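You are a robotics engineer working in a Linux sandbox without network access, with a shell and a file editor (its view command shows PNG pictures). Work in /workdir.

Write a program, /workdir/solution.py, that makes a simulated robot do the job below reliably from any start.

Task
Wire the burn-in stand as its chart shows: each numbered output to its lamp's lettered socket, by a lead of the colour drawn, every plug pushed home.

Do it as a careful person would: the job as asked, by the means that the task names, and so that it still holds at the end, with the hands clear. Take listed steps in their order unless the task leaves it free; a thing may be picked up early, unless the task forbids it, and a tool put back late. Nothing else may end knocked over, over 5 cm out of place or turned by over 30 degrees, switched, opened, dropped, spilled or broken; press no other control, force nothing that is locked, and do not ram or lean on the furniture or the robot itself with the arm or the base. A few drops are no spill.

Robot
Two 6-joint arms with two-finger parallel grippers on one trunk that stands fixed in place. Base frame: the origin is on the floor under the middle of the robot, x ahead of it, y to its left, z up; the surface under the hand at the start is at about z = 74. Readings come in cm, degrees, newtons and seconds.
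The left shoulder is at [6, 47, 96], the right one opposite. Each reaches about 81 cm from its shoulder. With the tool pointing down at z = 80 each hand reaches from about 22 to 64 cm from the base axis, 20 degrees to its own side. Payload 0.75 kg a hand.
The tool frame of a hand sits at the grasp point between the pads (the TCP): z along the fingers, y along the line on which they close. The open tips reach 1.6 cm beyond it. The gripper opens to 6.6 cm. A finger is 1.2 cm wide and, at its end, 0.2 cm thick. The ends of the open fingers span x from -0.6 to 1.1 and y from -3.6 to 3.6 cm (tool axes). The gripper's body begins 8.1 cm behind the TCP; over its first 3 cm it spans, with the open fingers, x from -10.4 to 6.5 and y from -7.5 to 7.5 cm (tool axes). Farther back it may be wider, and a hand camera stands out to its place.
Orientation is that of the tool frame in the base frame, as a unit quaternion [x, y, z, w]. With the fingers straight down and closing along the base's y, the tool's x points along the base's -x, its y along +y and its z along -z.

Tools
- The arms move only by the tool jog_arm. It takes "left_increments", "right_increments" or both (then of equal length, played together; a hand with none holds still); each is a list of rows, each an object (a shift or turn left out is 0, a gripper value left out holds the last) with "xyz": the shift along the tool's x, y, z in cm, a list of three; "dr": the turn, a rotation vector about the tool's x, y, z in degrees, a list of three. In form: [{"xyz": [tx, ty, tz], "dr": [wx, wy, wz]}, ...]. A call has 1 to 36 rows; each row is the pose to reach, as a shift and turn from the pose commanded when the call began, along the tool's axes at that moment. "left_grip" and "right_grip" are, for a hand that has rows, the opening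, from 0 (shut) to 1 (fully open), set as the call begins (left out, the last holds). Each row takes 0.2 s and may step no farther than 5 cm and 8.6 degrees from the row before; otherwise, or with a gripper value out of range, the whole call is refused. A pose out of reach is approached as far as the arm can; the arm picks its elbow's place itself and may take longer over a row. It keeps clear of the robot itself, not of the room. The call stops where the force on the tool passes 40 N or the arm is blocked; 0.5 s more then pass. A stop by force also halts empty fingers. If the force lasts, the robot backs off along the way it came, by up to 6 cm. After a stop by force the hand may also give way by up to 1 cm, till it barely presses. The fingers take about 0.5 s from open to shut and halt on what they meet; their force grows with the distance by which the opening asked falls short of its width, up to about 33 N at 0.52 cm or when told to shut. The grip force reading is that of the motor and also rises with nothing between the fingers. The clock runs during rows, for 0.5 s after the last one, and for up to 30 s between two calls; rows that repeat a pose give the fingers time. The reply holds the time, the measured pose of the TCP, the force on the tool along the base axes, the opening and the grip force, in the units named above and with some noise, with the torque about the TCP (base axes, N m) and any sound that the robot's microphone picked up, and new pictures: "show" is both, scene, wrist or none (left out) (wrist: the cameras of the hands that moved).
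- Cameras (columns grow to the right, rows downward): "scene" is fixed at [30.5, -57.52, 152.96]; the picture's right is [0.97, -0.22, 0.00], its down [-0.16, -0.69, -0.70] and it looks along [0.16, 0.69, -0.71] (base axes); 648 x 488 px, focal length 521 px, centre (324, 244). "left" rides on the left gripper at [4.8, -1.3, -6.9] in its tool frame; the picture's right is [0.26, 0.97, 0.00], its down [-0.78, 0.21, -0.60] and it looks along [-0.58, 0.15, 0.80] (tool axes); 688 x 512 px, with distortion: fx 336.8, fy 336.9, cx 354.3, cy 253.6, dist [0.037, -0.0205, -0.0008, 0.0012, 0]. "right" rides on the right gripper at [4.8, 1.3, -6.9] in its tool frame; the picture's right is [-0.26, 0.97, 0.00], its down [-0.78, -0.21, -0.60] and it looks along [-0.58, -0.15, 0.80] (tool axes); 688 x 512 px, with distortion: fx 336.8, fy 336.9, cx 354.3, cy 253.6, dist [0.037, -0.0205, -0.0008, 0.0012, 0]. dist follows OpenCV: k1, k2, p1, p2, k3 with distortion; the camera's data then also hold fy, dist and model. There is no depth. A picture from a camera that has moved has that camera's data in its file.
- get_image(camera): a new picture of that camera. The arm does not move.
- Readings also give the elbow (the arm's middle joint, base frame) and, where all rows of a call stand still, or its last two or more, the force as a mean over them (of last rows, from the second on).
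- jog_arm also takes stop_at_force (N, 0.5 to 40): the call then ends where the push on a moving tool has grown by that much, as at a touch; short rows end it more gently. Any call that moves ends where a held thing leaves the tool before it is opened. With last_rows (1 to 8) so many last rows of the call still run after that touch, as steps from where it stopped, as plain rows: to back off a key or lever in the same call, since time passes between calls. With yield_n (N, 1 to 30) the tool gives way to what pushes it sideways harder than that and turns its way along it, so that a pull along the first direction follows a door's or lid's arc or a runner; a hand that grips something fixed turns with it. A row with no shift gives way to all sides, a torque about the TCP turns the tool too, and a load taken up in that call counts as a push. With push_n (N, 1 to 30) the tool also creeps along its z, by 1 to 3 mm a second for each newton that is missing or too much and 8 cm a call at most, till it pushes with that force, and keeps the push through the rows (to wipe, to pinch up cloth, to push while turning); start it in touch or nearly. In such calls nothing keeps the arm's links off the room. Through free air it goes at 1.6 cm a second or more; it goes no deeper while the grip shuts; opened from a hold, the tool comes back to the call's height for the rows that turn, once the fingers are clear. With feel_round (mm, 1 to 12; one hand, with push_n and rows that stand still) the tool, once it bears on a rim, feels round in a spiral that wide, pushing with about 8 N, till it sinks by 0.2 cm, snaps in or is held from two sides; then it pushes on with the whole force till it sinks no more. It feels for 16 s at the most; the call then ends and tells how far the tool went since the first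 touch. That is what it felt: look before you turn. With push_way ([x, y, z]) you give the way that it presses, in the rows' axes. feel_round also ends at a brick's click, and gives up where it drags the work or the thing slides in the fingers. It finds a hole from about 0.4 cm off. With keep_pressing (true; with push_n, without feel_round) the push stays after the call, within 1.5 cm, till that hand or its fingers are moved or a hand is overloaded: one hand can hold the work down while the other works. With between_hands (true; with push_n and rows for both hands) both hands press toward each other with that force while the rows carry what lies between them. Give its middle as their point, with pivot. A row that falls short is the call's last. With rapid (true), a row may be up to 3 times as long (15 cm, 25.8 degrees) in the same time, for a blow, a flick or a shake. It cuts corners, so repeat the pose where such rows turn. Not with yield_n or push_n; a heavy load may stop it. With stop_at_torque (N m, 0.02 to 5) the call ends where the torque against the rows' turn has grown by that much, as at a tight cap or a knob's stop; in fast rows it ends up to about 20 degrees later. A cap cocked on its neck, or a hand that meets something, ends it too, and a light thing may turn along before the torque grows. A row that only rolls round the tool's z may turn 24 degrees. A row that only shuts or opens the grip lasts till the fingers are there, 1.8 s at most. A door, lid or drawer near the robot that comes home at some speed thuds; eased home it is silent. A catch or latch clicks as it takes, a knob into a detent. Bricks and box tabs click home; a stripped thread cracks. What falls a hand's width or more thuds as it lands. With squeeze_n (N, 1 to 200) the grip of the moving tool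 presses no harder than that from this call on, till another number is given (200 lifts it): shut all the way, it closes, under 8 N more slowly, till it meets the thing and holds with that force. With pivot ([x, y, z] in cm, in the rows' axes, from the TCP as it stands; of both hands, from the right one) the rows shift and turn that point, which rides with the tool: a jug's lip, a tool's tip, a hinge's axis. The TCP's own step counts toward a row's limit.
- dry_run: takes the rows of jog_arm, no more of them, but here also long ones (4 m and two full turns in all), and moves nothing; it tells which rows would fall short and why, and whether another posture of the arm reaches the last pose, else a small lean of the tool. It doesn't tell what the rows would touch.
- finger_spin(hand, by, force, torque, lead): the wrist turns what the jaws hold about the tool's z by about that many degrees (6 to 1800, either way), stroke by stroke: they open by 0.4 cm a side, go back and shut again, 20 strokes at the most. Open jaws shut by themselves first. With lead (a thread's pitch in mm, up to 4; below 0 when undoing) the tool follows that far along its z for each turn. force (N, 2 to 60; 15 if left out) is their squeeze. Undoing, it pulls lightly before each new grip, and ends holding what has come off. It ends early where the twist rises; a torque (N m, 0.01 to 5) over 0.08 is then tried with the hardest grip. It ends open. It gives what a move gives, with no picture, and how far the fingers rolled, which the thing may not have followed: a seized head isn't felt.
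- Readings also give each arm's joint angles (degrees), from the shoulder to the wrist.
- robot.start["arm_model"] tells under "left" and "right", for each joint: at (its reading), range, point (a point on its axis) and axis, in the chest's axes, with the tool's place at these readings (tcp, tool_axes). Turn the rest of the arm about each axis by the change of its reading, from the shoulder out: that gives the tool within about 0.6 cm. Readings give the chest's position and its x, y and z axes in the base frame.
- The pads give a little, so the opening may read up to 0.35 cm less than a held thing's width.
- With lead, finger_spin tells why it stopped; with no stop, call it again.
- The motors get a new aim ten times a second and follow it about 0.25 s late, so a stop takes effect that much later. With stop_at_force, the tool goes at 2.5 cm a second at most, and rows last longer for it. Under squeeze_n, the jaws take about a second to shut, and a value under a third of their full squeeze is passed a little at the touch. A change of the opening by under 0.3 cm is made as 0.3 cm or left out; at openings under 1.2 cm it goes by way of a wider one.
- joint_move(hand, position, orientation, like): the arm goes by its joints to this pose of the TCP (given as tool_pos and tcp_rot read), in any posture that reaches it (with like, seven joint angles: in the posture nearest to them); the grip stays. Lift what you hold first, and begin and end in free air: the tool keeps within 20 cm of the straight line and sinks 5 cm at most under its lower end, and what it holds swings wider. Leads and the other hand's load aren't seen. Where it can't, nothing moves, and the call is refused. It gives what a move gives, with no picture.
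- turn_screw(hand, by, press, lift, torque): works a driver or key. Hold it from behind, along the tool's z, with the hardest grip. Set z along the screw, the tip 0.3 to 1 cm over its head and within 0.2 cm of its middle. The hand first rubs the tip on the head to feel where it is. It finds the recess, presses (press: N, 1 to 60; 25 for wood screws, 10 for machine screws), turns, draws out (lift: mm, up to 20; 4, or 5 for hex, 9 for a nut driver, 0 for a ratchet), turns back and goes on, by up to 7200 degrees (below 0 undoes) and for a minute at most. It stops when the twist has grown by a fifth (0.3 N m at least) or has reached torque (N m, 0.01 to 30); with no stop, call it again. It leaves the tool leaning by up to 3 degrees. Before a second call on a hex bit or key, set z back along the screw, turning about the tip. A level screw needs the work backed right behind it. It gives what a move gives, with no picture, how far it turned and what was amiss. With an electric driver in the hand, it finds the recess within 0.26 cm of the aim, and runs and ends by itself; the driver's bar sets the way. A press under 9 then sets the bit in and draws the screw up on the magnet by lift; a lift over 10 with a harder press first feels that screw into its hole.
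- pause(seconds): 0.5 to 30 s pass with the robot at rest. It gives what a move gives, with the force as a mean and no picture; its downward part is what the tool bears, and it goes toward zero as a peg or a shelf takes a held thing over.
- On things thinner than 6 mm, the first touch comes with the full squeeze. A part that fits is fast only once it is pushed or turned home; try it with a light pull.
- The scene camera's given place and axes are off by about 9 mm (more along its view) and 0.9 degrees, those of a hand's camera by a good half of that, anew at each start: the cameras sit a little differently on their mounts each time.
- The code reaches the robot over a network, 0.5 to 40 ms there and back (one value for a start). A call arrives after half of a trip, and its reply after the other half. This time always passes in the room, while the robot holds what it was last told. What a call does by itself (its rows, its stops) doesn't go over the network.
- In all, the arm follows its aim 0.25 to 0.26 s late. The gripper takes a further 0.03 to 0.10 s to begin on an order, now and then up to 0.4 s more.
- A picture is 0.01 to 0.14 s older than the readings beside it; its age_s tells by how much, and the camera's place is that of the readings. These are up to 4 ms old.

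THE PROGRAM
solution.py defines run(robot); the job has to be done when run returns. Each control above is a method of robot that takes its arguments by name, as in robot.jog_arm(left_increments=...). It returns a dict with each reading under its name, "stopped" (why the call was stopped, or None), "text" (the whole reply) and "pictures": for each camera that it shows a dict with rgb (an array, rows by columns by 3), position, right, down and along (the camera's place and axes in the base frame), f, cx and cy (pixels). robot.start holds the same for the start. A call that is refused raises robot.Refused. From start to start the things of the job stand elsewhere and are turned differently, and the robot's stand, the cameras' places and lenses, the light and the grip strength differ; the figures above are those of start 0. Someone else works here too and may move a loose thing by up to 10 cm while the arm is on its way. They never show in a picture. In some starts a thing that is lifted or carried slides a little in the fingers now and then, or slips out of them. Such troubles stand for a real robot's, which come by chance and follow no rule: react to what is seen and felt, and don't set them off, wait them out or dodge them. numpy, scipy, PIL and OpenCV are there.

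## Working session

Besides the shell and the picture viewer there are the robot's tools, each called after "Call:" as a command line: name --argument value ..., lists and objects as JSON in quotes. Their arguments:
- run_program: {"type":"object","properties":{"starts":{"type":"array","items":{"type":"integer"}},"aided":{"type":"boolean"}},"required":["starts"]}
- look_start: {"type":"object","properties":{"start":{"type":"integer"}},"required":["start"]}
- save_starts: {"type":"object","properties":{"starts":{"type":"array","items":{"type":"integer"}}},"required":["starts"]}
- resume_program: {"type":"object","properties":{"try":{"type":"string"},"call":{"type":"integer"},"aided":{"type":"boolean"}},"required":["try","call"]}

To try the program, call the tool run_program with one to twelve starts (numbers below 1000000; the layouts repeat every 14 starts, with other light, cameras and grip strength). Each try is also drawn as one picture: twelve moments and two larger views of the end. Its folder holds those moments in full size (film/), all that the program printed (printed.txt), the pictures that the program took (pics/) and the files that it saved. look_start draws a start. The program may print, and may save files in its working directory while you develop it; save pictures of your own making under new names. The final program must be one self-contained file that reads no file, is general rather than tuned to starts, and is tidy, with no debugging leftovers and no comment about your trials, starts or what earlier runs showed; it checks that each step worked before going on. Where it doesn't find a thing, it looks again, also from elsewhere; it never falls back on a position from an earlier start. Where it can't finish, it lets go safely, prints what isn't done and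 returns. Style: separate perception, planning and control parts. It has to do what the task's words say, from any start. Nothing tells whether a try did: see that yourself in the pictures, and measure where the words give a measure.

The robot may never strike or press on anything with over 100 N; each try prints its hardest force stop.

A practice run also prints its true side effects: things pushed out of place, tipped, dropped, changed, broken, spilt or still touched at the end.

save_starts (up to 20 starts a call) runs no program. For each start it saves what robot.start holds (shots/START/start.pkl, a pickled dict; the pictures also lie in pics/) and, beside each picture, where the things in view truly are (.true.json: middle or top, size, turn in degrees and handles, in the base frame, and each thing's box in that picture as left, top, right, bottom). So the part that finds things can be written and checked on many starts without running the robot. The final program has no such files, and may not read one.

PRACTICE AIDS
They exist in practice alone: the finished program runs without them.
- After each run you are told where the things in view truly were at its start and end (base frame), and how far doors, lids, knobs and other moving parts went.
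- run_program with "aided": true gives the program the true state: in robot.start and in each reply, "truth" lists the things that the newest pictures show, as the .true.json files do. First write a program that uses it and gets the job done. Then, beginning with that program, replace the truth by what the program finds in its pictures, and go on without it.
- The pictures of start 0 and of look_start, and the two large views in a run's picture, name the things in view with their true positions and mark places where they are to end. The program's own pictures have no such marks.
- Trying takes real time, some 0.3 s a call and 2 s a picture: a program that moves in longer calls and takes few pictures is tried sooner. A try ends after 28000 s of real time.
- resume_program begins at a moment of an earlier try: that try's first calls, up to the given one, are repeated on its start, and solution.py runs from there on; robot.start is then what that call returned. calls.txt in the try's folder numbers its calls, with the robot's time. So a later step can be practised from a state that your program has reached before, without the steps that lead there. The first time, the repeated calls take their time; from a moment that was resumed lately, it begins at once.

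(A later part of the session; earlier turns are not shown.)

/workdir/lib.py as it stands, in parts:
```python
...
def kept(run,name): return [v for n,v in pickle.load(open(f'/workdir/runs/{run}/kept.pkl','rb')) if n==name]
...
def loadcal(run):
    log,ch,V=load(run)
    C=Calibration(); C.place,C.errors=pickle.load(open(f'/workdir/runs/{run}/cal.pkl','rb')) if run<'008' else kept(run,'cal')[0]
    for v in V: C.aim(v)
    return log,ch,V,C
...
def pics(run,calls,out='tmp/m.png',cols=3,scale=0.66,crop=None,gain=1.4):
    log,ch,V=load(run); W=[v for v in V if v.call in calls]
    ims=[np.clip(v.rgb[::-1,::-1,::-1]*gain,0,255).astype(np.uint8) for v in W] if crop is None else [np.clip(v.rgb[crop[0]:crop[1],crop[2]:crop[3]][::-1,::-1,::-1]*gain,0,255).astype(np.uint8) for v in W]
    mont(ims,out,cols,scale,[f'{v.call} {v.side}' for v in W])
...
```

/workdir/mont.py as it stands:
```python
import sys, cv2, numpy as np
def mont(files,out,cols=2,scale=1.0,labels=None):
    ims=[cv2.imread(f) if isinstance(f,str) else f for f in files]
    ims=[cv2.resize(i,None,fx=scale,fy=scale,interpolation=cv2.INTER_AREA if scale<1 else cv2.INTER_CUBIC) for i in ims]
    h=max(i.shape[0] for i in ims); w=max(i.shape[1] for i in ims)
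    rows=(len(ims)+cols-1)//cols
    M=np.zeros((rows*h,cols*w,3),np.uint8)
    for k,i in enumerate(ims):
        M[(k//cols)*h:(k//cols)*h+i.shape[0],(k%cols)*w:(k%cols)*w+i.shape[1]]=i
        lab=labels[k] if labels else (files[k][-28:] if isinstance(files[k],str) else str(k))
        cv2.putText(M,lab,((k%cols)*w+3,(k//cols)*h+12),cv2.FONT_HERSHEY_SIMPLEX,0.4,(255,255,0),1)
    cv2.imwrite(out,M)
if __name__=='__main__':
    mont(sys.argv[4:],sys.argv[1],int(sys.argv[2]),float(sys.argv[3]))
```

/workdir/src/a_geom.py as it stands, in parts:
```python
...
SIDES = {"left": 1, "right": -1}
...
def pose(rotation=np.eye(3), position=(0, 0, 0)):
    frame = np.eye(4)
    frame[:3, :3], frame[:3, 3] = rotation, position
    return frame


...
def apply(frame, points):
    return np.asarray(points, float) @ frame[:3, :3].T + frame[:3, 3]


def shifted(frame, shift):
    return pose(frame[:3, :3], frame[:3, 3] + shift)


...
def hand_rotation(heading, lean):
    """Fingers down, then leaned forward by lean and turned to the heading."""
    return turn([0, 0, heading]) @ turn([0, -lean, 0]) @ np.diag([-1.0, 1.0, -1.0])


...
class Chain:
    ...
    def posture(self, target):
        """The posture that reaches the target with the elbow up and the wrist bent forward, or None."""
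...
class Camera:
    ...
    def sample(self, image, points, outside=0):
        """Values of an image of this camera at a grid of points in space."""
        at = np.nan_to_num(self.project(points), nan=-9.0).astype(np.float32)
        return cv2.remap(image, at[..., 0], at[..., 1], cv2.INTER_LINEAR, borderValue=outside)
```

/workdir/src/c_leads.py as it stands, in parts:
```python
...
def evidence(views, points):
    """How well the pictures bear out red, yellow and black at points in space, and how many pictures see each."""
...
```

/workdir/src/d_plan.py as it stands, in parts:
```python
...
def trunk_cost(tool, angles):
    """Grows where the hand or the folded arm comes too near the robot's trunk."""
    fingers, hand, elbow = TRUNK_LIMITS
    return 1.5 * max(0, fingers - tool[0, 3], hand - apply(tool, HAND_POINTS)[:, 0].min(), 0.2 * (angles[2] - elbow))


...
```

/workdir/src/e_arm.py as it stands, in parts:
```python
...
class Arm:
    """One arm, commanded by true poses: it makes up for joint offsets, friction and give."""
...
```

View /workdir/tmp/m.png

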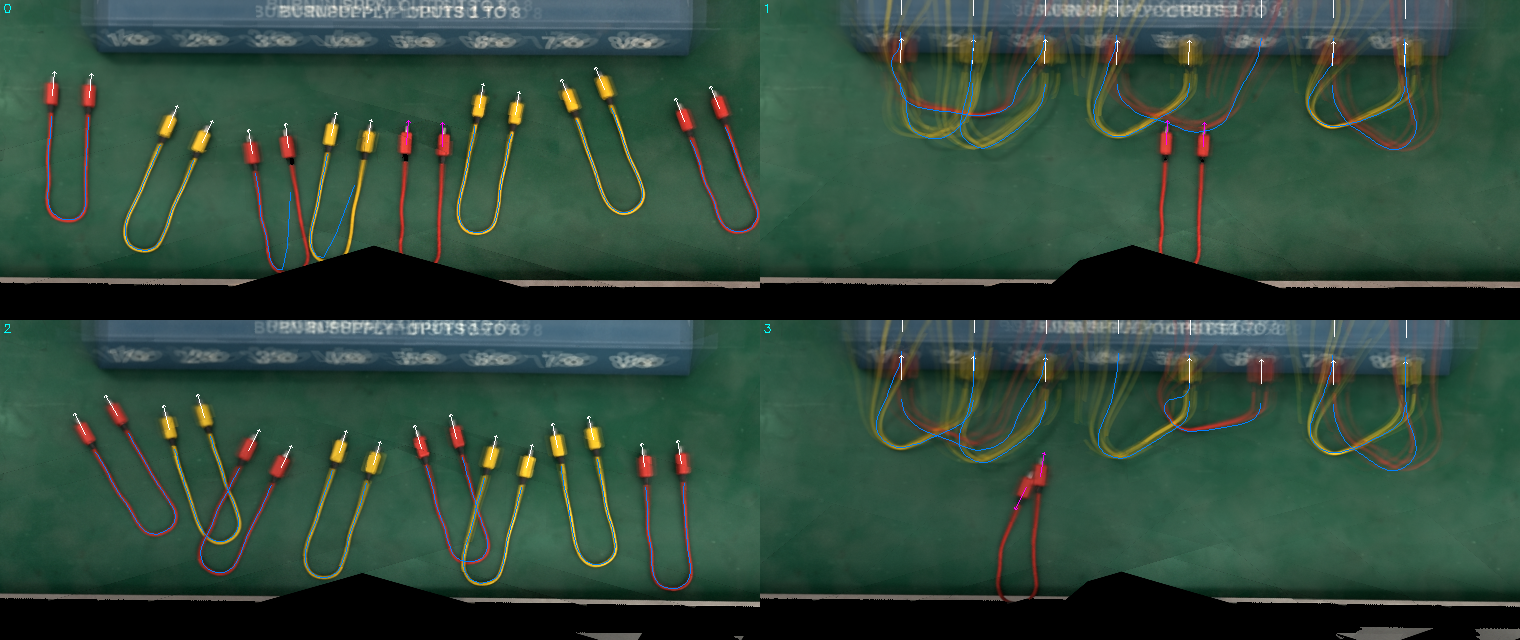

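```bash
cd /workdir && cat seq.py && python3 seq.py 3 012_start12 640 1230 -15 45 && cp tmp/m.png tmp/m1.png && python3 - <<'EOF'
exec(open('lib.py').read())
log,ch,V,C=loadcal('012_start9')
call,n,plugs=kept('012_start9','survey')[1]
S=[v for v in V if v.call<call][-n:]
W=[v for v in S if abs(v.pose[1,3])<11]
print([(v.call,v.side,v.pose[:3,3].round()) for v in W])
pics('012_start9',[v.call for v in W][:8],cols=4,scale=0.55)
EOF
```

```text
exec(open('lib.py').read())
import re
def seq(run,lo,hi,y0,y1,s=8,x0=20,x1=57):
    log,ch,V,C=loadcal(run); ims=[]
    L=open(f'runs/{run}/notes.txt').read().split('\n')
    M={int(l.split()[-1]):l for l in L if l.startswith('MOVE')}
    recs=kept(run,'survey')
    for k,(call,n,plugs) in enumerate(recs):
        if not lo<=call<=hi or (call not in M and k<len(recs)-1): continue
        S=[v for v in V if v.call<call][-n:][:14]
        im,px,G=topdown(S,75,x0=x0,x1=x1,y0=y0,y1=y1,s=s)
        for v in S: v.__dict__.pop('maps',0)
        for c,F,q,sock,cord,doubt in plugs:
            cv2.arrowedLine(im,px(F[:3,3]),px(apply(F,[3,0,0])),(255,255,255) if cord is not None else (255,0,255),1)
            if cord is not None: cv2.polylines(im,[np.array([px(p) for p in cord])],False,(255,128,0),1)
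        if call in M:
            l=M[call]; a,b=l.split('->'); P=[float(x) for x in re.findall(r'-?\d+\.\d*',a)][:3]
            if 'T' in b[:4]:
                n=[float(x) for x in re.findall(r'-?\d+\.\d*',b)]; P,Q=n[:3],n[3:6]
            else: Q=C.socket(*eval(b[:7]))
            cv2.arrowedLine(im,px(P),px(Q),(255,255,0) if 'Tow' not in b else (255,0,255),2)
        cv2.putText(im,f'{run[-2:]} call {call}',(30,im.shape[0]-6),0,0.45,(255,255,255)); ims.append(im)
    return ims
if __name__=='__main__':
    a=sys.argv[1:]; cols=int(a.pop(0)); ims=[]
    while a:
        ims+=seq(a[0],*map(int,a[1:5])); a=a[5:]
    mont(ims,'tmp/m.png',cols,1.0)Traceback (most recent call last):
  File "/workdir/seq.py", line 27, in <module>
    ims+=seq(a[0],*map(int,a[1:5])); a=a[5:]
         ~~~^^^^^^^^^^^^^^^^^^^^^^^
  File "/workdir/seq.py", line 20, in seq
    else: Q=C.socket(*eval(b[:7]))
            ^^^^^^^^
AttributeError: 'Calibration' object has no attribute 'socket'
```

View /workdir/tmp/m.png

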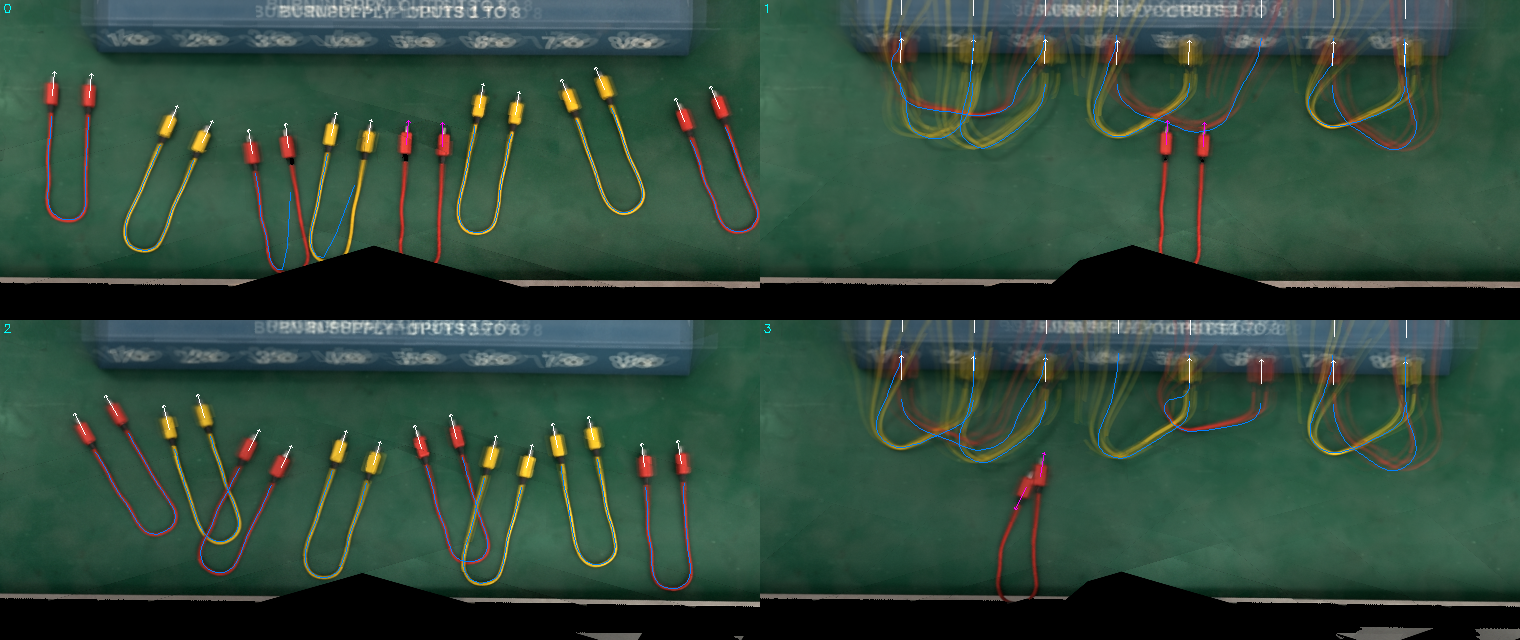

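View /workdir/tmp/m1.png

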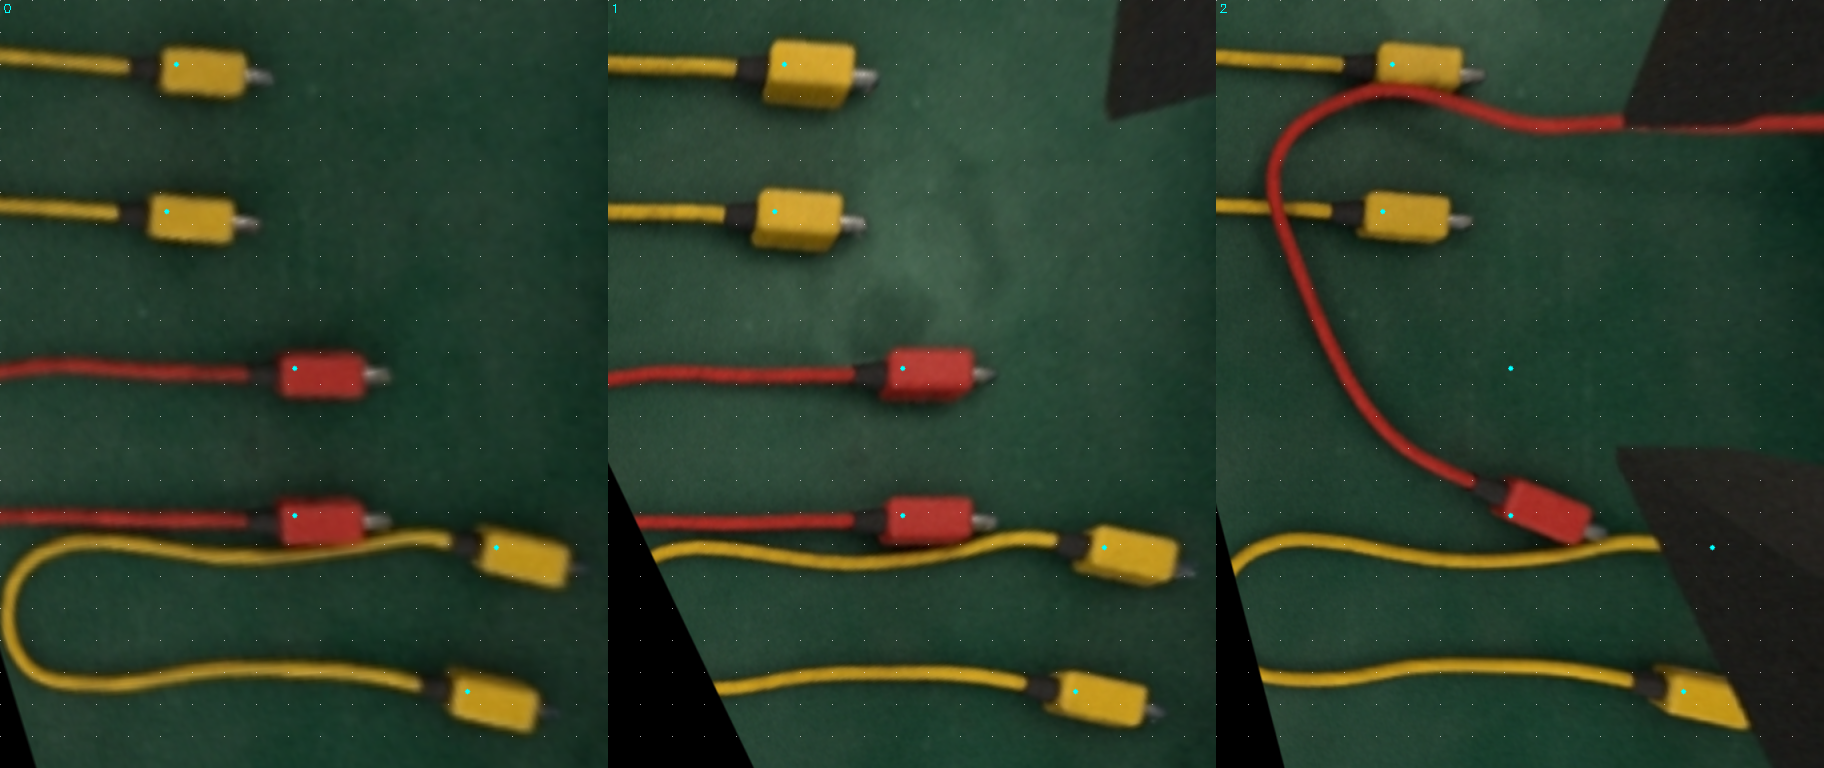

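```bash
cd /workdir && sed -i 's/Q=C.socket(\*eval(b\[:7\]))/Q=apply(C.stand,socket_point(*eval(b[:7])))/; s/x0=20,x1=57/x0=15,x1=55/' seq.py && python3 seq.py 3 012_start12 640 1230 -15 45 && cp tmp/m.png tmp/m1.png && python3 - <<'EOF'
exec(open('lib.py').read())
log,ch,V,C=loadcal('012_start9')
call,n,plugs=kept('012_start9','survey')[1]
S=[v for v in V if v.call<call][-n:]
W=[v for v in S if abs(v.pose[1,3])<11]
print([(v.call,v.side,v.pose[:3,3].round()) for v in W])
pics('012_start9',[v.call for v in W][:6],cols=3,scale=0.55)
EOF
```

```text
[(23, 'right', array([ 29.,  -1., 102.])), (24, 'right', array([ 33.,  -8., 100.])), (31, 'left', array([ 33.,   3., 102.])), (32, 'left', array([ 29.,  10., 102.])), (38, 'left', array([ 26.,   2., 102.])), (46, 'right', array([ 32.,  -3., 102.])), (47, 'right', array([ 27.,  -6., 100.]))]
```

View /workdir/tmp/m.png

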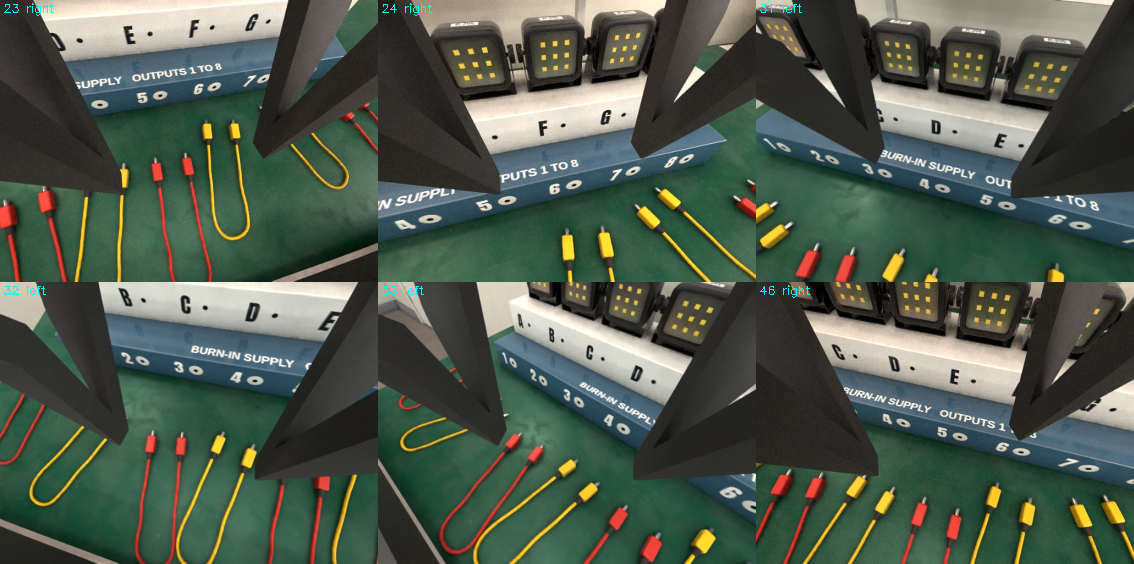

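View /workdir/tmp/m1.png

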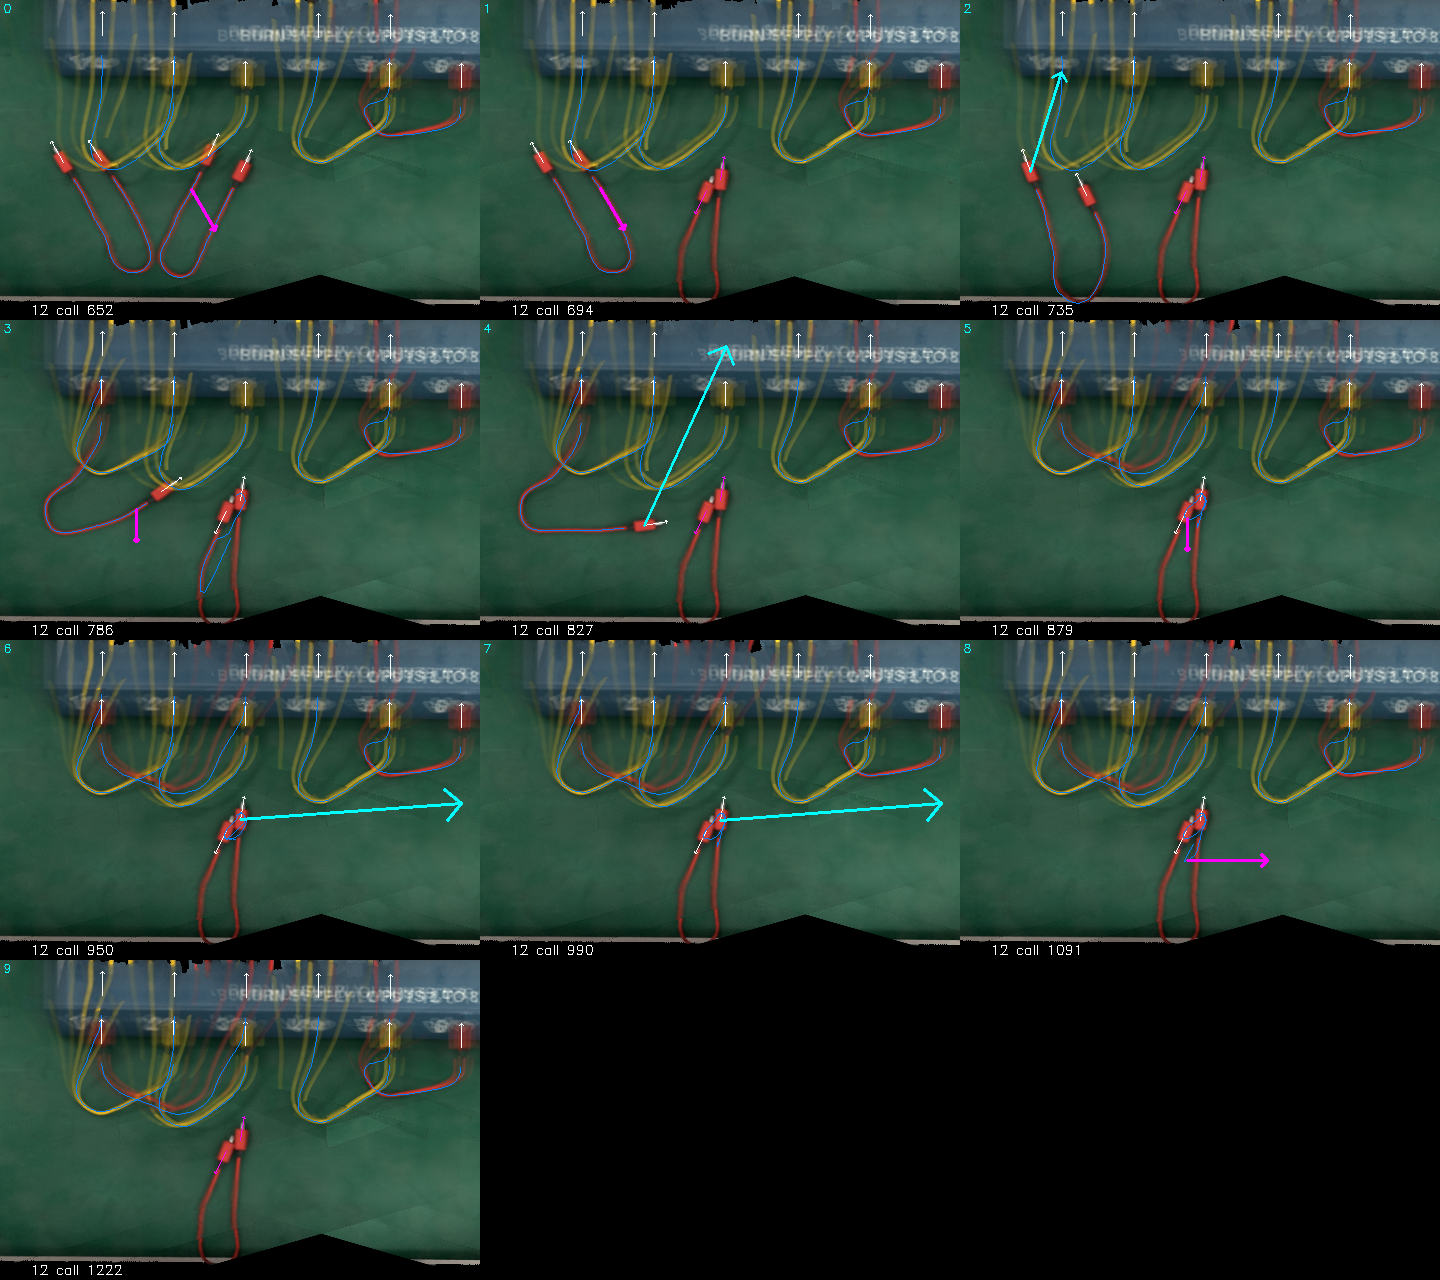

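```bash
cd /workdir && cat > an25.py <<'EOF'
exec(open('lib.py').read())
import copy
log,ch,V,C=loadcal('012_start9')
class Rb: start=log[0][2]
A={s:Arm(Rb,s,C) for s in SIDES}
ref={s:[v for v in V if v.side==s and v.call>22][0] for s in SIDES}
mask={s:np.dstack([np.max([v.maps[...,3] for v in V if v.side==s and 0<v.call<60 and v.opening>6],0)]*3) for s in SIDES}
def cover(sx,sy,reach,poses,n=14,h=21):
    xs=np.arange(56,10,-0.5); ys=np.arange(60,-60,-0.5)
    G=np.zeros((len(xs),len(ys),3)); G[...,0]=xs[:,None]; G[...,1]=ys[None]; G[...,2]=74.5
    N=np.zeros(G.shape[:2]); bad=[]
    for k,y in enumerate(sy+np.linspace(-reach,reach,n)):
        s='left' if y>0 else 'right'; x,hd,l=poses[k%len(poses)]
        T=pose(hand_rotation(SIDES[s]*hd,l),[sx+x,y,74+h]); q=A[s].posture(T)
        if q is None: bad.append((k,None)); continue
        if trunk_cost(shifted(T,[0,0,0]),q)>0 or q[2]>135: bad.append((k,round(trunk_cost(T,q),1),round(q[2])))
        v=copy.copy(ref[s]); v.pose=T@ref[s].read_mount; N+=v.sample(mask[s],G)[...,0]
    im=cv2.applyColorMap(np.clip(N*36,0,255).astype(np.uint8),cv2.COLORMAP_TURBO); im=cv2.resize(im,None,fx=3,fy=3,interpolation=0)
    for x in (sx,sx-12,17): cv2.line(im,(0,int((56-x)*6)),(720,int((56-x)*6)),(255,255,255))
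    print(poses,bad); return im
ims=[]
for poses in eval(sys.argv[1]):
    for sx,sy in ((51.3,6),(46.3,1)): ims.append(cover(sx,sy,*poses))
mont(ims,'tmp/m.png',2,1.0)
EOF
python3 an25.py "((43,((-20,0,-18),(-13,0,5))),(43,((-18,0,-32),(-13,0,3))),(43,((-18,12,-32),(-14,0,0))),(47,((-15,-30,-5),(-18,25,-25))))"
```

```text
((-20, 0, -18), (-13, 0, 5)) []
((-20, 0, -18), (-13, 0, 5)) [(0, np.float64(1.8), 127), (2, np.float64(1.8), 116), (4, np.float64(1.8), 96), (6, np.float64(1.8), 61), (8, np.float64(1.8), 86), (10, np.float64(1.8), 110), (12, np.float64(1.8), 124)]
((-18, 0, -32), (-13, 0, 3)) [(6, None)]
((-18, 0, -32), (-13, 0, 3)) []
((-18, 12, -32), (-14, 0, 0)) []
((-18, 12, -32), (-14, 0, 0)) []
((-15, -30, -5), (-18, 25, -25)) []
((-15, -30, -5), (-18, 25, -25)) []
```

View /workdir/tmp/m.png

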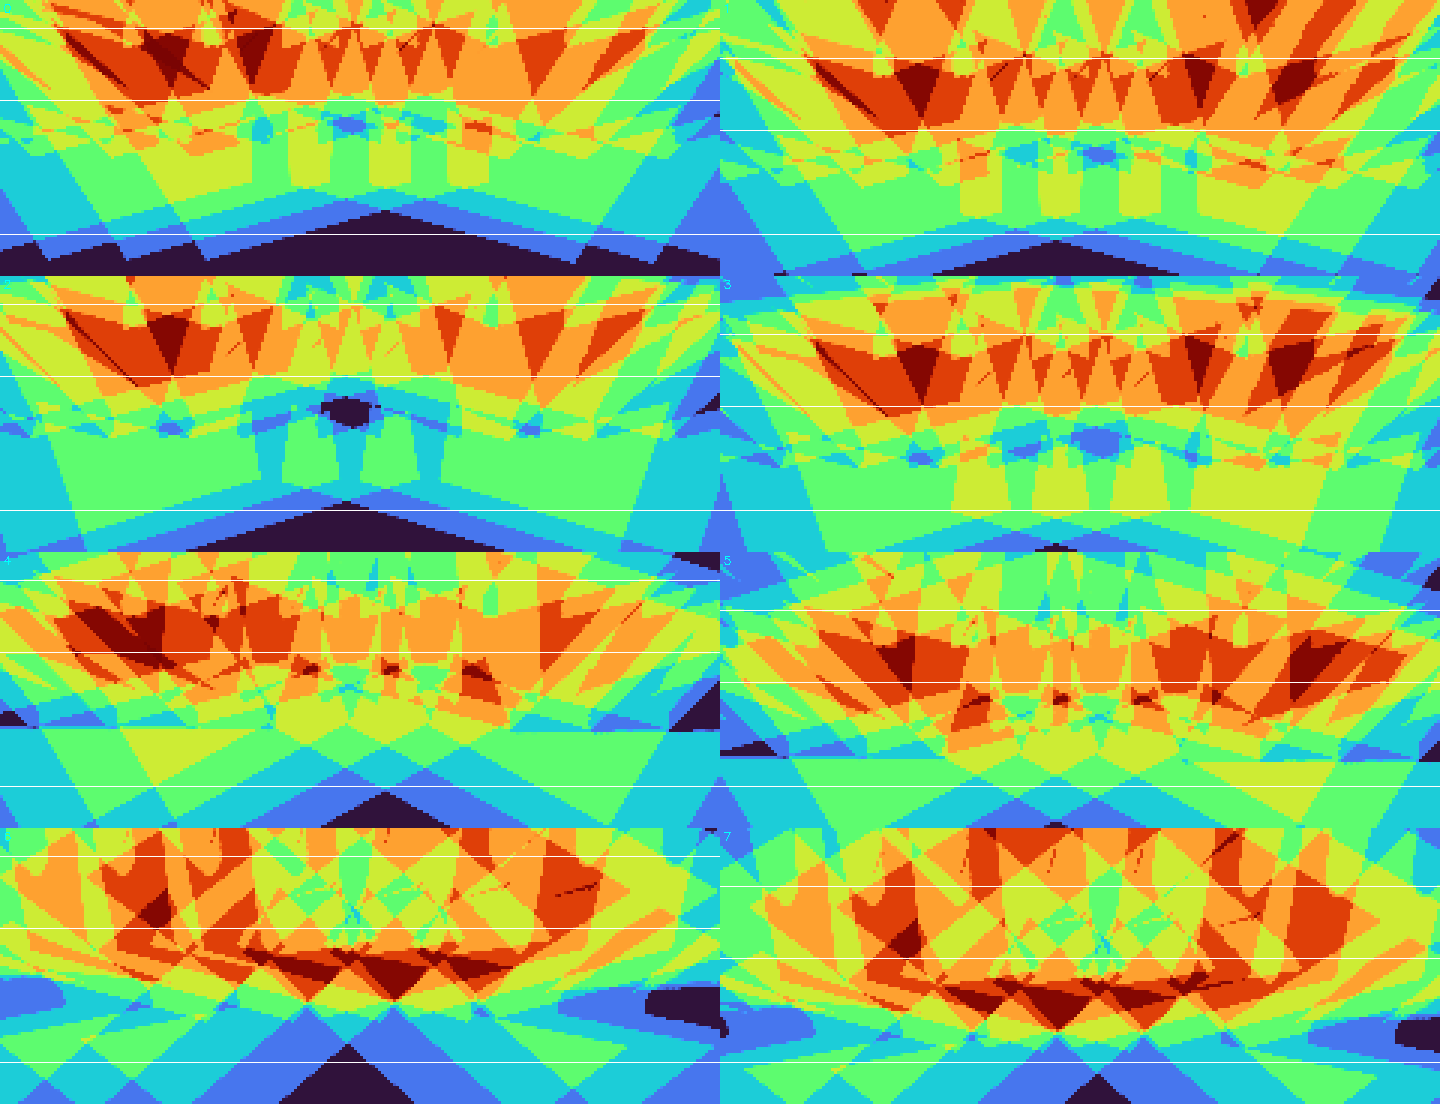

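```bash
cd /workdir && cat > an26.py <<'EOF'
exec(open('lib.py').read())
for run in sys.argv[1:]:
    log,ch,V,C=loadcal(run); R=[r for r in kept(run,'survey') if r[1]<=14]; out=[]
    for call,n,plugs in R[::5]:
        S=[v for v in V if v.call<call][-n:]
        for c,F,q,sock,cord,doubt in plugs:
            if sock is None:
                e=evidence(S,apply(F,[(x,y,0) for x in (-1.6,-1.9,1.6,1.9) for y in (-0.15,0.15)]))[0][:,2]
                out.append((e[:4].mean(),e[4:].mean(),call,F[1,3],doubt))
        for v in S: v.__dict__.pop('maps',0)
    o=np.array(out); d=o[:,0]-o[:,1]
    print(run,len(o),'boot',np.percentile(o[:,0],[0,5,50]),'pin',np.percentile(o[:,1],[50,95,100]),'worst',[tuple(o[i].round(2).tolist()) for i in np.argsort(d)[:3]])
EOF
(OMP_NUM_THREADS=1 python3 an26.py 012_start{2,3,4,7,8} > tmp/a.txt 2>&1 &  OMP_NUM_THREADS=1 python3 an26.py 012_start{9,10,11,12,13} > tmp/b.txt 2>&1; wait); cat tmp/a.txt tmp/b.txt; for s in 2 3 7 8; do echo == $s; python3 short.py 012_start$s -q | grep -v -E " l l28 r0 g0 c0.0| r l28 r0 g0 c0.0|calibrated"; done
```

```text
012_start2 60 boot [0.73 0.94 0.98] pin [0.55 0.8  0.87] worst [(0.98, 0.87, 38.0, 13.26, 3.74), (0.99, 0.87, 38.0, 8.77, 3.74), (0.98, 0.86, 209.0, 8.76, 3.86)]
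012_start3 48 boot [0.29 0.76 0.98] pin [0.48 0.75 0.98] worst [(0.29, 0.98, 987.0, 31.7, 10.9), (0.8, 0.74, 490.0, 26.4, 3.7), (0.98, 0.82, 742.0, 27.68, 3.71)]
012_start4 39 boot [0.84 0.84 0.98] pin [0.47 0.67 0.74] worst [(0.84, 0.67, 433.0, 1.87, 3.94), (0.98, 0.74, 245.0, 1.86, 3.96), (0.99, 0.71, 38.0, 1.86, 3.77)]
012_start7 48 boot [0.55 0.72 0.98] pin [0.36 0.55 0.62] worst [(0.83, 0.62, 436.0, -5.69, 4.06), (0.55, 0.31, 884.0, 21.78, 9.67), (0.66, 0.37, 651.0, 20.5, 27.99)]
012_start8 45 boot [0.75 0.86 0.98] pin [0.64 0.75 0.81] worst [(0.75, 0.65, 423.0, -11.32, 3.61), (0.98, 0.81, 577.0, -46.36, 4.39), (0.97, 0.76, 38.0, -17.63, 3.5)]
012_start9 36 boot [0.89 0.96 0.98] pin [0.41 0.72 0.76] worst [(0.97, 0.76, 565.0, -0.75, inf), (0.97, 0.74, 38.0, -0.72, inf), (0.97, 0.71, 809.0, -0.7, inf)]
012_start10 40 boot [0.9  0.93 0.98] pin [0.43 0.7  0.72] worst [(0.99, 0.72, 38.0, 7.98, 3.56), (0.99, 0.71, 227.0, -7.01, 4.84), (0.99, 0.7, 227.0, 8.0, 3.42)]
012_start11 38 boot [0.47 0.94 0.98] pin [0.44 0.62 0.68] worst [(0.47, 0.46, 628.0, -22.64, inf), (0.98, 0.68, 226.0, -6.92, 3.82), (0.98, 0.66, 38.0, -6.92, 3.85)]
012_start12 46 boot [0.3  0.46 0.98] pin [0.44 0.86 0.96] worst [(0.3, 0.95, 771.0, 16.73, 133.95), (0.31, 0.96, 975.0, 16.71, 123.99), (0.31, 0.94, 1147.0, 16.72, 131.71)]
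012_start13 56 boot [0.66 0.96 0.98] pin [0.5  0.65 0.7 ] worst [(0.66, 0.51, 836.0, 11.86, 4.04), (0.98, 0.7, 241.0, -4.07, 4.21), (0.98, 0.69, 431.0, -4.05, 4.37)]
== 2
99 L10 y(44,26,0.1) h23 TOW 38,30>43,39 h-89 l l8 r0 gcord c8.4
125 L10 y(45,28,0.3) h-51 (0, 1) l l22 r0 g0 c0.7
   SETBACK the plug can't be pushed home as it is held 140
155 L10 y(43,27,0.2) h-48 (0, 1) l l28 r0 g0 c0.3
   SETBACK the fingers did not close on the plug alone 167
182 L10 y(43,26,0.3) h-51 (0, 1) l l28 r0 g2 c1.5
   SETBACK the fingers did not close on the plug alone 194
209 L10 y(43,26,0.3) h-50 (0, 1) l l28 r0 g3 c2.6
   SETBACK the fingers did not close on the plug alone 221
309 L54 r(45,9,0.1) h-13 (0, 5) l l35 r-22 g0 c1.5
345 L54 r(46,11,0.1) h51 (1, 4) l l35 r0 g0 c0.7
383 L76 y(43,-21,0.1) h15 TOW 37,-22>29,-22 h17 r l8 r0 gcord c5.0
446 L76 y(40,-18,0.0) h48 TOW 38,-21>32,-21 h52 r l8 r0 gcord c6.5
511 L43 y(39,-4,0.1) h15 TOW 34,-5>30,-5 h15 r l8 r0 gcord c5.0
574 L43 y(42,-7,0.1) h-90 TOW 41,5>39,9 h-69 l l8 r0 gcord c7.6
601 L43 y(43,-3,0.1) h-84 TOW 42,5>42,15 h-78 l l8 r0 gcord c12.5
679 L35 r(36,16,0.0) h-19 REL 43,-9 h-30 l l38 r0 g0 c3.4
744 L35 r(43,-8,0.1) h-54 (1, 5) r l28 r0 g3 c0.6
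854 L02 r(35,41,0.1) h25 (0, 0) l l22 r0 g0 c0.7
891 L02 r(42,33,0.1) h-21 TOW 35,37>31,37 h-51 l l8 r0 gcord c5.0
969 L10 y(42,27,0.5) h-60 TOW 40,34>35,42 h-103 l l8 r0 gcord c6.7
S 1048 14 16 of 16
== 3
38 L10 y(36,28,0.1) h-27 (0, 1) l l16 r0 g2 c1.6
168 L54 r(36,4,0.1) h86 (1, 4) r l35 r12 g0 c1.1
221 L76 y(39,-21,0.2) h-19 (0, 7) r l28 r0 g6 c1.2
   SETBACK the plug has slid in the fingers 235
369 L02 r(35,38,0.1) h-17 REL 42,17 h0 l l-0 r0 g0 c4.1
411 L02 r(42,18,0.1) h-25 (1, 2) l l22 r0 g0 c0.4
462 L43 y(39,-6,0.1) h2 REL 42,8 h30 r l38 r0 g0 c3.4
609 L02 r(38,39,0.1) h101 (0, 0) l l22 r0 g0 c16.4
   HEARD 618 pop
   SETBACK something is in the way of the fingers 619
757 L76 y(41,-16,0.0) h40 (1, 6) r l16 r0 g2 c1.2
809 L67 r(44,-27,0.1) h-35 (0, 6) r l28 r0 g3 c2.3
918 L35 r(41,24,0.1) h7 TOW 29,29>29,42 h-172 l l8 r0 gcord c5.0
961 L02 r(38,38,0.2) h103 TOW 39,25>39,21 h82 l l8 r0 gcord c6.7
1002 L02 r(39,35,0.4) h96 TOW 39,22>39,16 h82 l l8 r0 gcord c12.2
1043 L35 r(36,27,0.1) h-50 REL 39,-5 h0 l l28 r0 g0 c3.4
1086 L02 r(39,29,0.2) h92 (0, 0) l l22 r0 g6 c1.6
1190 L35 r(40,-4,0.1) h-48 (1, 5) r l22 r0 g0 c0.5
S 1293 28 16 of 16 [((0, 5), 138), ((1, 4), 138)]
== 7
38 L76 y(38,-22,0.2) h19 (0, 7) r l28 r0 g0 c0.2
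80 L76 y(38,-18,0.3) h60 (1, 6) r l28 r0 g0 c0.1
197 L10 y(41,28,0.2) h-18 (0, 1) l l28 r0 g0 c1.1
   SETBACK the plug has slid in the fingers 223
275 L54 r(42,5,0.2) h45 (1, 4) r l35 r12 g0 c1.2
   SETBACK the plug has slid in the fingers 342
542 L02 r(42,40,0.2) h-14 TOW 35,41>29,41 h-15 l l-10 r0 gcord c5.0
583 L02 r(36,40,0.3) h-8 REL 43,14 h0 l l-0 r0 g0 c4.1
625 L43 y(44,-6,0.3) h-21 TOW 37,-3>32,-11 h-21 r l8 r0 gcord c5.0
666 L02 r(40,37,0.2) h72 TOW 33,25>29,19 h40 l l8 r0 gcord c6.5
708 L35 r(43,14,0.2) h4 REL 34,-5 h0 l l28 r0 g0 c3.0
750 L02 r(42,22,0.0) h23 TOW 38,21>38,13 h21 l l8 r0 gcord c8.4
952 L02 r(47,22,0.8) h-67 (0, 0) l l22 r0 g0 c16.4
   SETBACK something is in the way of the fingers 960
990 L02 r(48,22,0.7) h-26 (0, 0) l l42 r0 g1 c18.1
1041 L43 y(39,-10,0.4) h6 TOW 33,-11>29,-11 h6 r l8 r0 gcord c6.5
1068 L43 y(35,-10,0.1) h5 REL 40,10 h30 r l38 r0 g0 c3.4
S 1172 14 16 of 16
== 8
148 L54 r(47,-18,0.2) h23 (1, 4) r l22 r0 g0 c0.4
319 L35 r(38,-5,0.8) h106 (0, 3) r l28 r0 g0 c0.8
   SETBACK the plug has slid in the fingers 333
397 L02 r(44,20,0.2) h3 TOW 38,20>28,20 h3 l l8 r0 gcord c5.0
423 L02 r(35,20,0.1) h6 (1, 2) l l28 r-12 g0 c1.1
461 L21 y(42,-7,0.0) h6 TOW 37,-12>31,-12 h3 r l8 r0 gcord c5.0
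487 L02 r(42,21,0.2) h102 TOW 43,7>41,4 h79 l l8 r0 gcord c6.5
513 L21 y(41,-7,0.1) h-4 REL 36,6 h0 r l28 r0 g0 c3.8
577 L21 y(38,-11,0.2) h-109 TOW 39,-6>34,-3 h-105 r l8 r0 gcord c7.0
603 L21 y(34,-6,-0.1) h-123 (0, 2) l l35 r0 g0 c0.4
645 L67 r(36,-46,0.1) h-16 (0, 6) r l22 r0 g0 c2.4
748 L02 r(42,17,0.2) h87 (0, 0) l l28 r0 g0 c16.0
810 L76 y(36,-36,0.2) h115 TOW 35,-49>29,-60 h-75 r l8 r0 gcord c6.6
837 L76 y(42,-47,0.5) h73 (1, 6) r l28 r0 g9 c1.8
   SETBACK something is in the way of the fingers 847
862 L76 y(37,-47,0.2) h55 (0, 7) r l22 r0 g0 c1.0
904 L76 y(43,-47,0.4) h72 TOW 36,-50>30,-50 h-33 r Fl0 r0 gcord c7.1
   HEARD 916 pop, thud
946 L76 y(47,-39,1.5) h-30 (0, 7) r l22 r0 g0 c1.2
983 L76 y(38,-29,0.3) h87 TOW 38,-36>38,-49 h132 r l8 r0 gcord c8.4
S 1063 28 16 of 16 [((0, 7), 145), ((1, 6), 145)]
```

```bash
cd /workdir
for s in 4 10 11 13; do echo == $s; python3 short.py 012_start$s -q | grep -v -E " [lr] l(28|22) r0 g0 c0.[0-9]$|calibrated"; done; grep -h proud runs/012_start*/notes.txt | sed 's/loose.*\] \[(.proud/proud/; s/np.float64//g' | cut -c1-150 | head -20; python3 seq.py 3 012_start8 640 1070 -62 -12
```

```text
== 4
93 L76 y(41,-16,0.1) h40 (1, 6) r l16 r0 g2 c1.2
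209 L67 r(40,-30,0.0) h24 (0, 6) r l16 r0 g2 c2.1
319 L54 r(38,5,0.1) h56 (1, 4) l l28 r-12 g0 c0.7
433 L43 y(46,2,-0.0) h-6 TOW 35,3>29,15 h-9 l l8 r0 gcord c5.0
497 L43 y(38,2,0.4) h-98 TOW 39,7>29,7 h-102 l l8 r0 gcord c6.6
562 L35 r(36,19,-0.1) h-16 REL 42,-10 h-30 l l38 r0 g0 c3.4
665 L02 r(43,38,0.0) h22 TOW 35,35>28,46 h23 l Fl0 r0 gcord c5.0
707 L02 r(37,43,0.3) h-9 TOW 33,45>29,45 h-14 l l-10 r0 gcord c6.7
733 L02 r(33,43,0.1) h-15 REL 42,17 h0 l l-0 r0 g0 c4.1
798 L02 r(37,38,0.1) h108 (0, 0) l l22 r0 g0 c16.4
   SETBACK something is in the way of the fingers 808
823 L02 r(37,38,0.0) h108 (0, 0) l l22 r0 g2 c17.9
   SETBACK something is in the way of the fingers 834
849 L02 r(37,38,0.1) h109 (0, 0) l l22 r0 g3 c19.0
S 887 14 16 of 16
== 10
113 L10 y(39,28,0.0) h-19 (0, 1) l l28 r0 g0 c1.1
227 L54 r(39,2,0.2) h53 (1, 4) r l28 r22 g0 c1.3
344 L67 r(50,-34,0.0) h-19 TOW 35,-33>31,-33 h134 r l8 r0 gcord c5.0
449 L43 y(43,-7,0.0) h-6 TOW 28,-10>28,-23 h148 r Fl0 r0 gcord c5.0
476 L43 y(39,-9,-0.0) h43 REL 39,5 h30 r l16 r0 g0 c3.5
504 L43 y(39,-12,0.0) h-31 (0, 4) r l35 r0 g0 c0.4
577 L35 r(41,19,0.0) h7 REL 42,-10 h-30 l l38 r0 g0 c3.4
678 L02 r(38,39,-0.0) h-16 TOW 32,40>28,40 h-16 l l-10 r0 gcord c5.0
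704 L02 r(34,39,0.0) h-13 REL 42,17 h0 l l-0 r0 g0 c4.1
774 L02 r(38,38,0.1) h103 (0, 0) l l22 r0 g0 c16.4
861 L10 y(49,28,2.3) h-1 (0, 1) l l28 r0 g0 c4.0
S 896 14 16 of 16
== 11
112 L76 y(37,-40,-0.0) h33 (0, 7) r l22 r0 g0 c1.2
188 L67 r(44,-51,-0.0) h-20 (0, 6) r l22 r0 g0 c1.4
306 L54 r(40,-19,0.0) h40 (1, 4) r l22 r0 g0 c1.3
344 L21 y(44,-7,-0.1) h-16 (1, 1) l l35 r0 g0 c0.4
421 L43 y(41,-27,-0.0) h-13 (1, 3) r l28 r0 g0 c1.1
602 L02 r(41,13,-0.1) h-17 TOW 37,14>33,14 h-25 l l8 r0 gcord c5.0
643 L02 r(37,12,-0.0) h-46 REL 36,-0 h0 l l16 r0 g0 c3.5
685 L02 r(37,0,0.1) h-44 (1, 2) l l42 r0 g0 c1.0
740 L35 r(43,-6,-0.0) h93 (0, 3) r l28 r0 g0 c16.0
   SETBACK something is in the way of the fingers 748
778 L35 r(43,-6,-0.0) h92 (0, 3) r l28 r0 g2 c17.4
   SETBACK something is in the way of the fingers 786
801 L35 r(43,-6,-0.0) h91 TOW 43,-11>32,-17 h91 r l8 r0 gcord c18.3
   STOPPED 810 stopped in row 7 (right hand): the force on the tool changed by as much as was asked; the commanded pose now lies on t
   SETBACK the arm was stopped on its way 813
829 L35 r(39,-10,0.0) h96 TOW 40,-24>40,-28 h83 r l8 r0 gcord c7.5
856 L35 r(40,-14,0.2) h93 TOW 40,-27>40,-31 h80 r l8 r0 gcord c12.6
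883 L35 r(40,-18,0.4) h94 (0, 3) r l28 r0 g0 c16.1
   SETBACK the plug has slid in the fingers 899
914 L35 r(44,-12,0.1) h55 TOW 41,-23>38,-28 h71 r l8 r0 gcord c14.0
941 L35 r(42,-18,0.2) h62 TOW 40,-21>34,-21 h69 r l8 r0 gcord c15.6
S 1042 14 16 of 16
== 13
38 L10 y(34,17,0.0) h-31 (0, 1) l l28 r0 g6 c1.5
   SETBACK the plug has slid in the fingers 51
   SETBACK the plug has slid in the fingers 131
   SETBACK the plug has slid in the fingers 184
   STOPPED 222 stopped in row 18 (left hand): the force on the tool changed by as much as was asked; the commanded pose now lies on t
   SETBACK the arm was stopped on its way 225
280 L76 y(45,-30,0.0) h21 (0, 7) r l16 r0 g2 c1.4
317 L76 y(44,-26,-0.0) h37 (1, 6) r l22 r0 g0 c1.3
356 L67 r(37,-39,-0.0) h31 (0, 6) r l22 r0 g0 c1.3
   SETBACK the plug has slid in the fingers 460
   SETBACK the plug would not go in 639
706 L02 r(45,34,-0.1) h-10 (1, 2) l l28 r0 g0 c1.1
746 L02 r(46,29,0.0) h81 (0, 0) l l28 r0 g0 c16.0
   SETBACK something is in the way of the fingers 755
770 L43 y(41,-15,0.0) h17 TOW 30,-23>30,-36 h-166 r Fl0 r0 gcord c5.0
796 L43 y(36,-21,-0.1) h55 (1, 3) r l35 r12 g0 c1.8
   SETBACK the plug is no longer where it was 843
858 L43 y(40,-20,0.1) h-108 (0, 4) r l28 r0 g3 c1.6
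   SETBACK the plug can't be pushed home as it is held 874
889 L43 y(44,-4,-0.1) h-39 (0, 4) r l22 r0 g0 c1.0
926 L35 r(43,8,-0.1) h-20 TOW 38,14>30,14 h-22 l l8 r0 gcord c5.0
952 L35 r(41,8,-0.1) h-6 REL 37,-10 h-30 l l28 r0 g0 c3.0
980 L35 r(38,12,-0.1) h51 (0, 3) l l35 r0 g0 c0.4
1055 L02 r(46,29,0.0) h82 (0, 0) l l22 r0 g2 c17.8
   SETBACK something is in the way of the fingers 1063
1078 L02 r(46,29,-0.0) h82 (0, 0) l l28 r0 g3 c18.6
   SETBACK something is in the way of the fingers 1086
1101 L02 r(46,29,-0.0) h82 TOW 45,25>34,19 h76 l l8 r0 gcord c18.3
   STOPPED 1110 stopped in row 7 (left hand): the force on the tool changed by as much as was asked; the commanded pose now lies on t
   SETBACK the arm was stopped on its way 1113
1129 L02 r(42,26,0.0) h91 TOW 41,10>43,7 h102 l l8 r0 gcord c7.2
1156 L02 r(41,22,-0.0) h97 (0, 0) l l28 r0 g0 c16.0
   STOPPED 1166 stopped in row 6 (left hand): the force on the tool changed by as much as was asked; the commanded pose now lies on t
   STOPPED 1167 stopped in row 16 (left hand): the force on the tool changed by as much as was asked; the commanded pose now lies on 
   SETBACK the arm was stopped on its way 1170
1186 L02 r(40,24,0.4) h97 TOW 41,9>43,6 h98 l l8 r0 gcord c13.1
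1213 L02 r(40,20,0.5) h97 (0, 0) l l28 r0 g0 c16.0
   STOPPED 1225 stopped in row 18 (left hand): the force on the tool changed by as much as was asked; the commanded pose now lies on 
   SETBACK the arm was stopped on its way 1228
1244 L02 r(44,30,0.5) h49 (0, 0) l l35 r0 g1 c15.7
1281 L10 y(50,18,2.3) h-1 (0, 1) l l28 r0 g0 c4.0
1312 L43 y(56,0,8.1) h-1 (1, 3) l l28 r-12 g0 c0.9
S 1347 14 16 of 16
survey 812 14 seated 16 of 16 proud', (0, 1), (0.19)), ('proud', (1, 0), (0.19))] t 2043.8
survey 827 28 seated 16 of 16 proud', (0, 1), (0.19)), ('proud', (1, 0), (0.19))] t 2102.8
survey 861 14 seated 16 of 16 proud', (0, 1), (0.22))] t 2181.5
survey 914 14 seated 15 of 15 proud', (1, 4), (0.2))] t 2459.9
survey 941 14 seated 15 of 15 proud', (1, 4), (0.17)), ('proud', (1, 5), (0.15))] t 2529.8
survey 968 14 seated 15 of 15 proud', (1, 4), (0.15))] t 2599.9
survey 1007 14 seated 16 of 16 proud', (1, 4), (0.25)), ('proud', (1, 5), (0.15))] t 2701.2
survey 484 14 seated 9 of 9 proud', (1, 3), (0.17))] t 1201.7
survey 1018 14 seated 14 of 14 proud', (1, 2), (0.21))] t 2587.8
survey 1156 14 seated 15 of 15 proud', (1, 0), (0.18))] t 2958.4
survey 1186 14 seated 15 of 15 proud', (0, 1), (0.24)), ('proud', (1, 0), (0.19))] t 3035.5
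survey 1213 14 seated 15 of 15 proud', (0, 1), (0.28)), ('proud', (1, 2), (0.15))] t 3108.2
survey 1244 14 seated 15 of 15 proud', (0, 1), (0.31))] t 3202.8
survey 1281 14 seated 16 of 16 proud', (0, 1), (0.31))] t 3296.9
survey 1312 14 seated 16 of 16 proud', (1, 3), (0.24))] t 3369.7
survey 634 14 seated 8 of 9 proud', (1, 0), (0.17))] t 1911.8
survey 649 28 seated 8 of 9 proud', (1, 0), (0.17))] t 1972.9
survey 742 14 seated 10 of 10 proud', (1, 0), (0.16))] t 2242.8
survey 757 28 seated 10 of 10 proud', (1, 0), (0.16))] t 2303.2
survey 1228 14 seated 16 of 16 proud', (1, 0), (0.15))] t 3779.7
```

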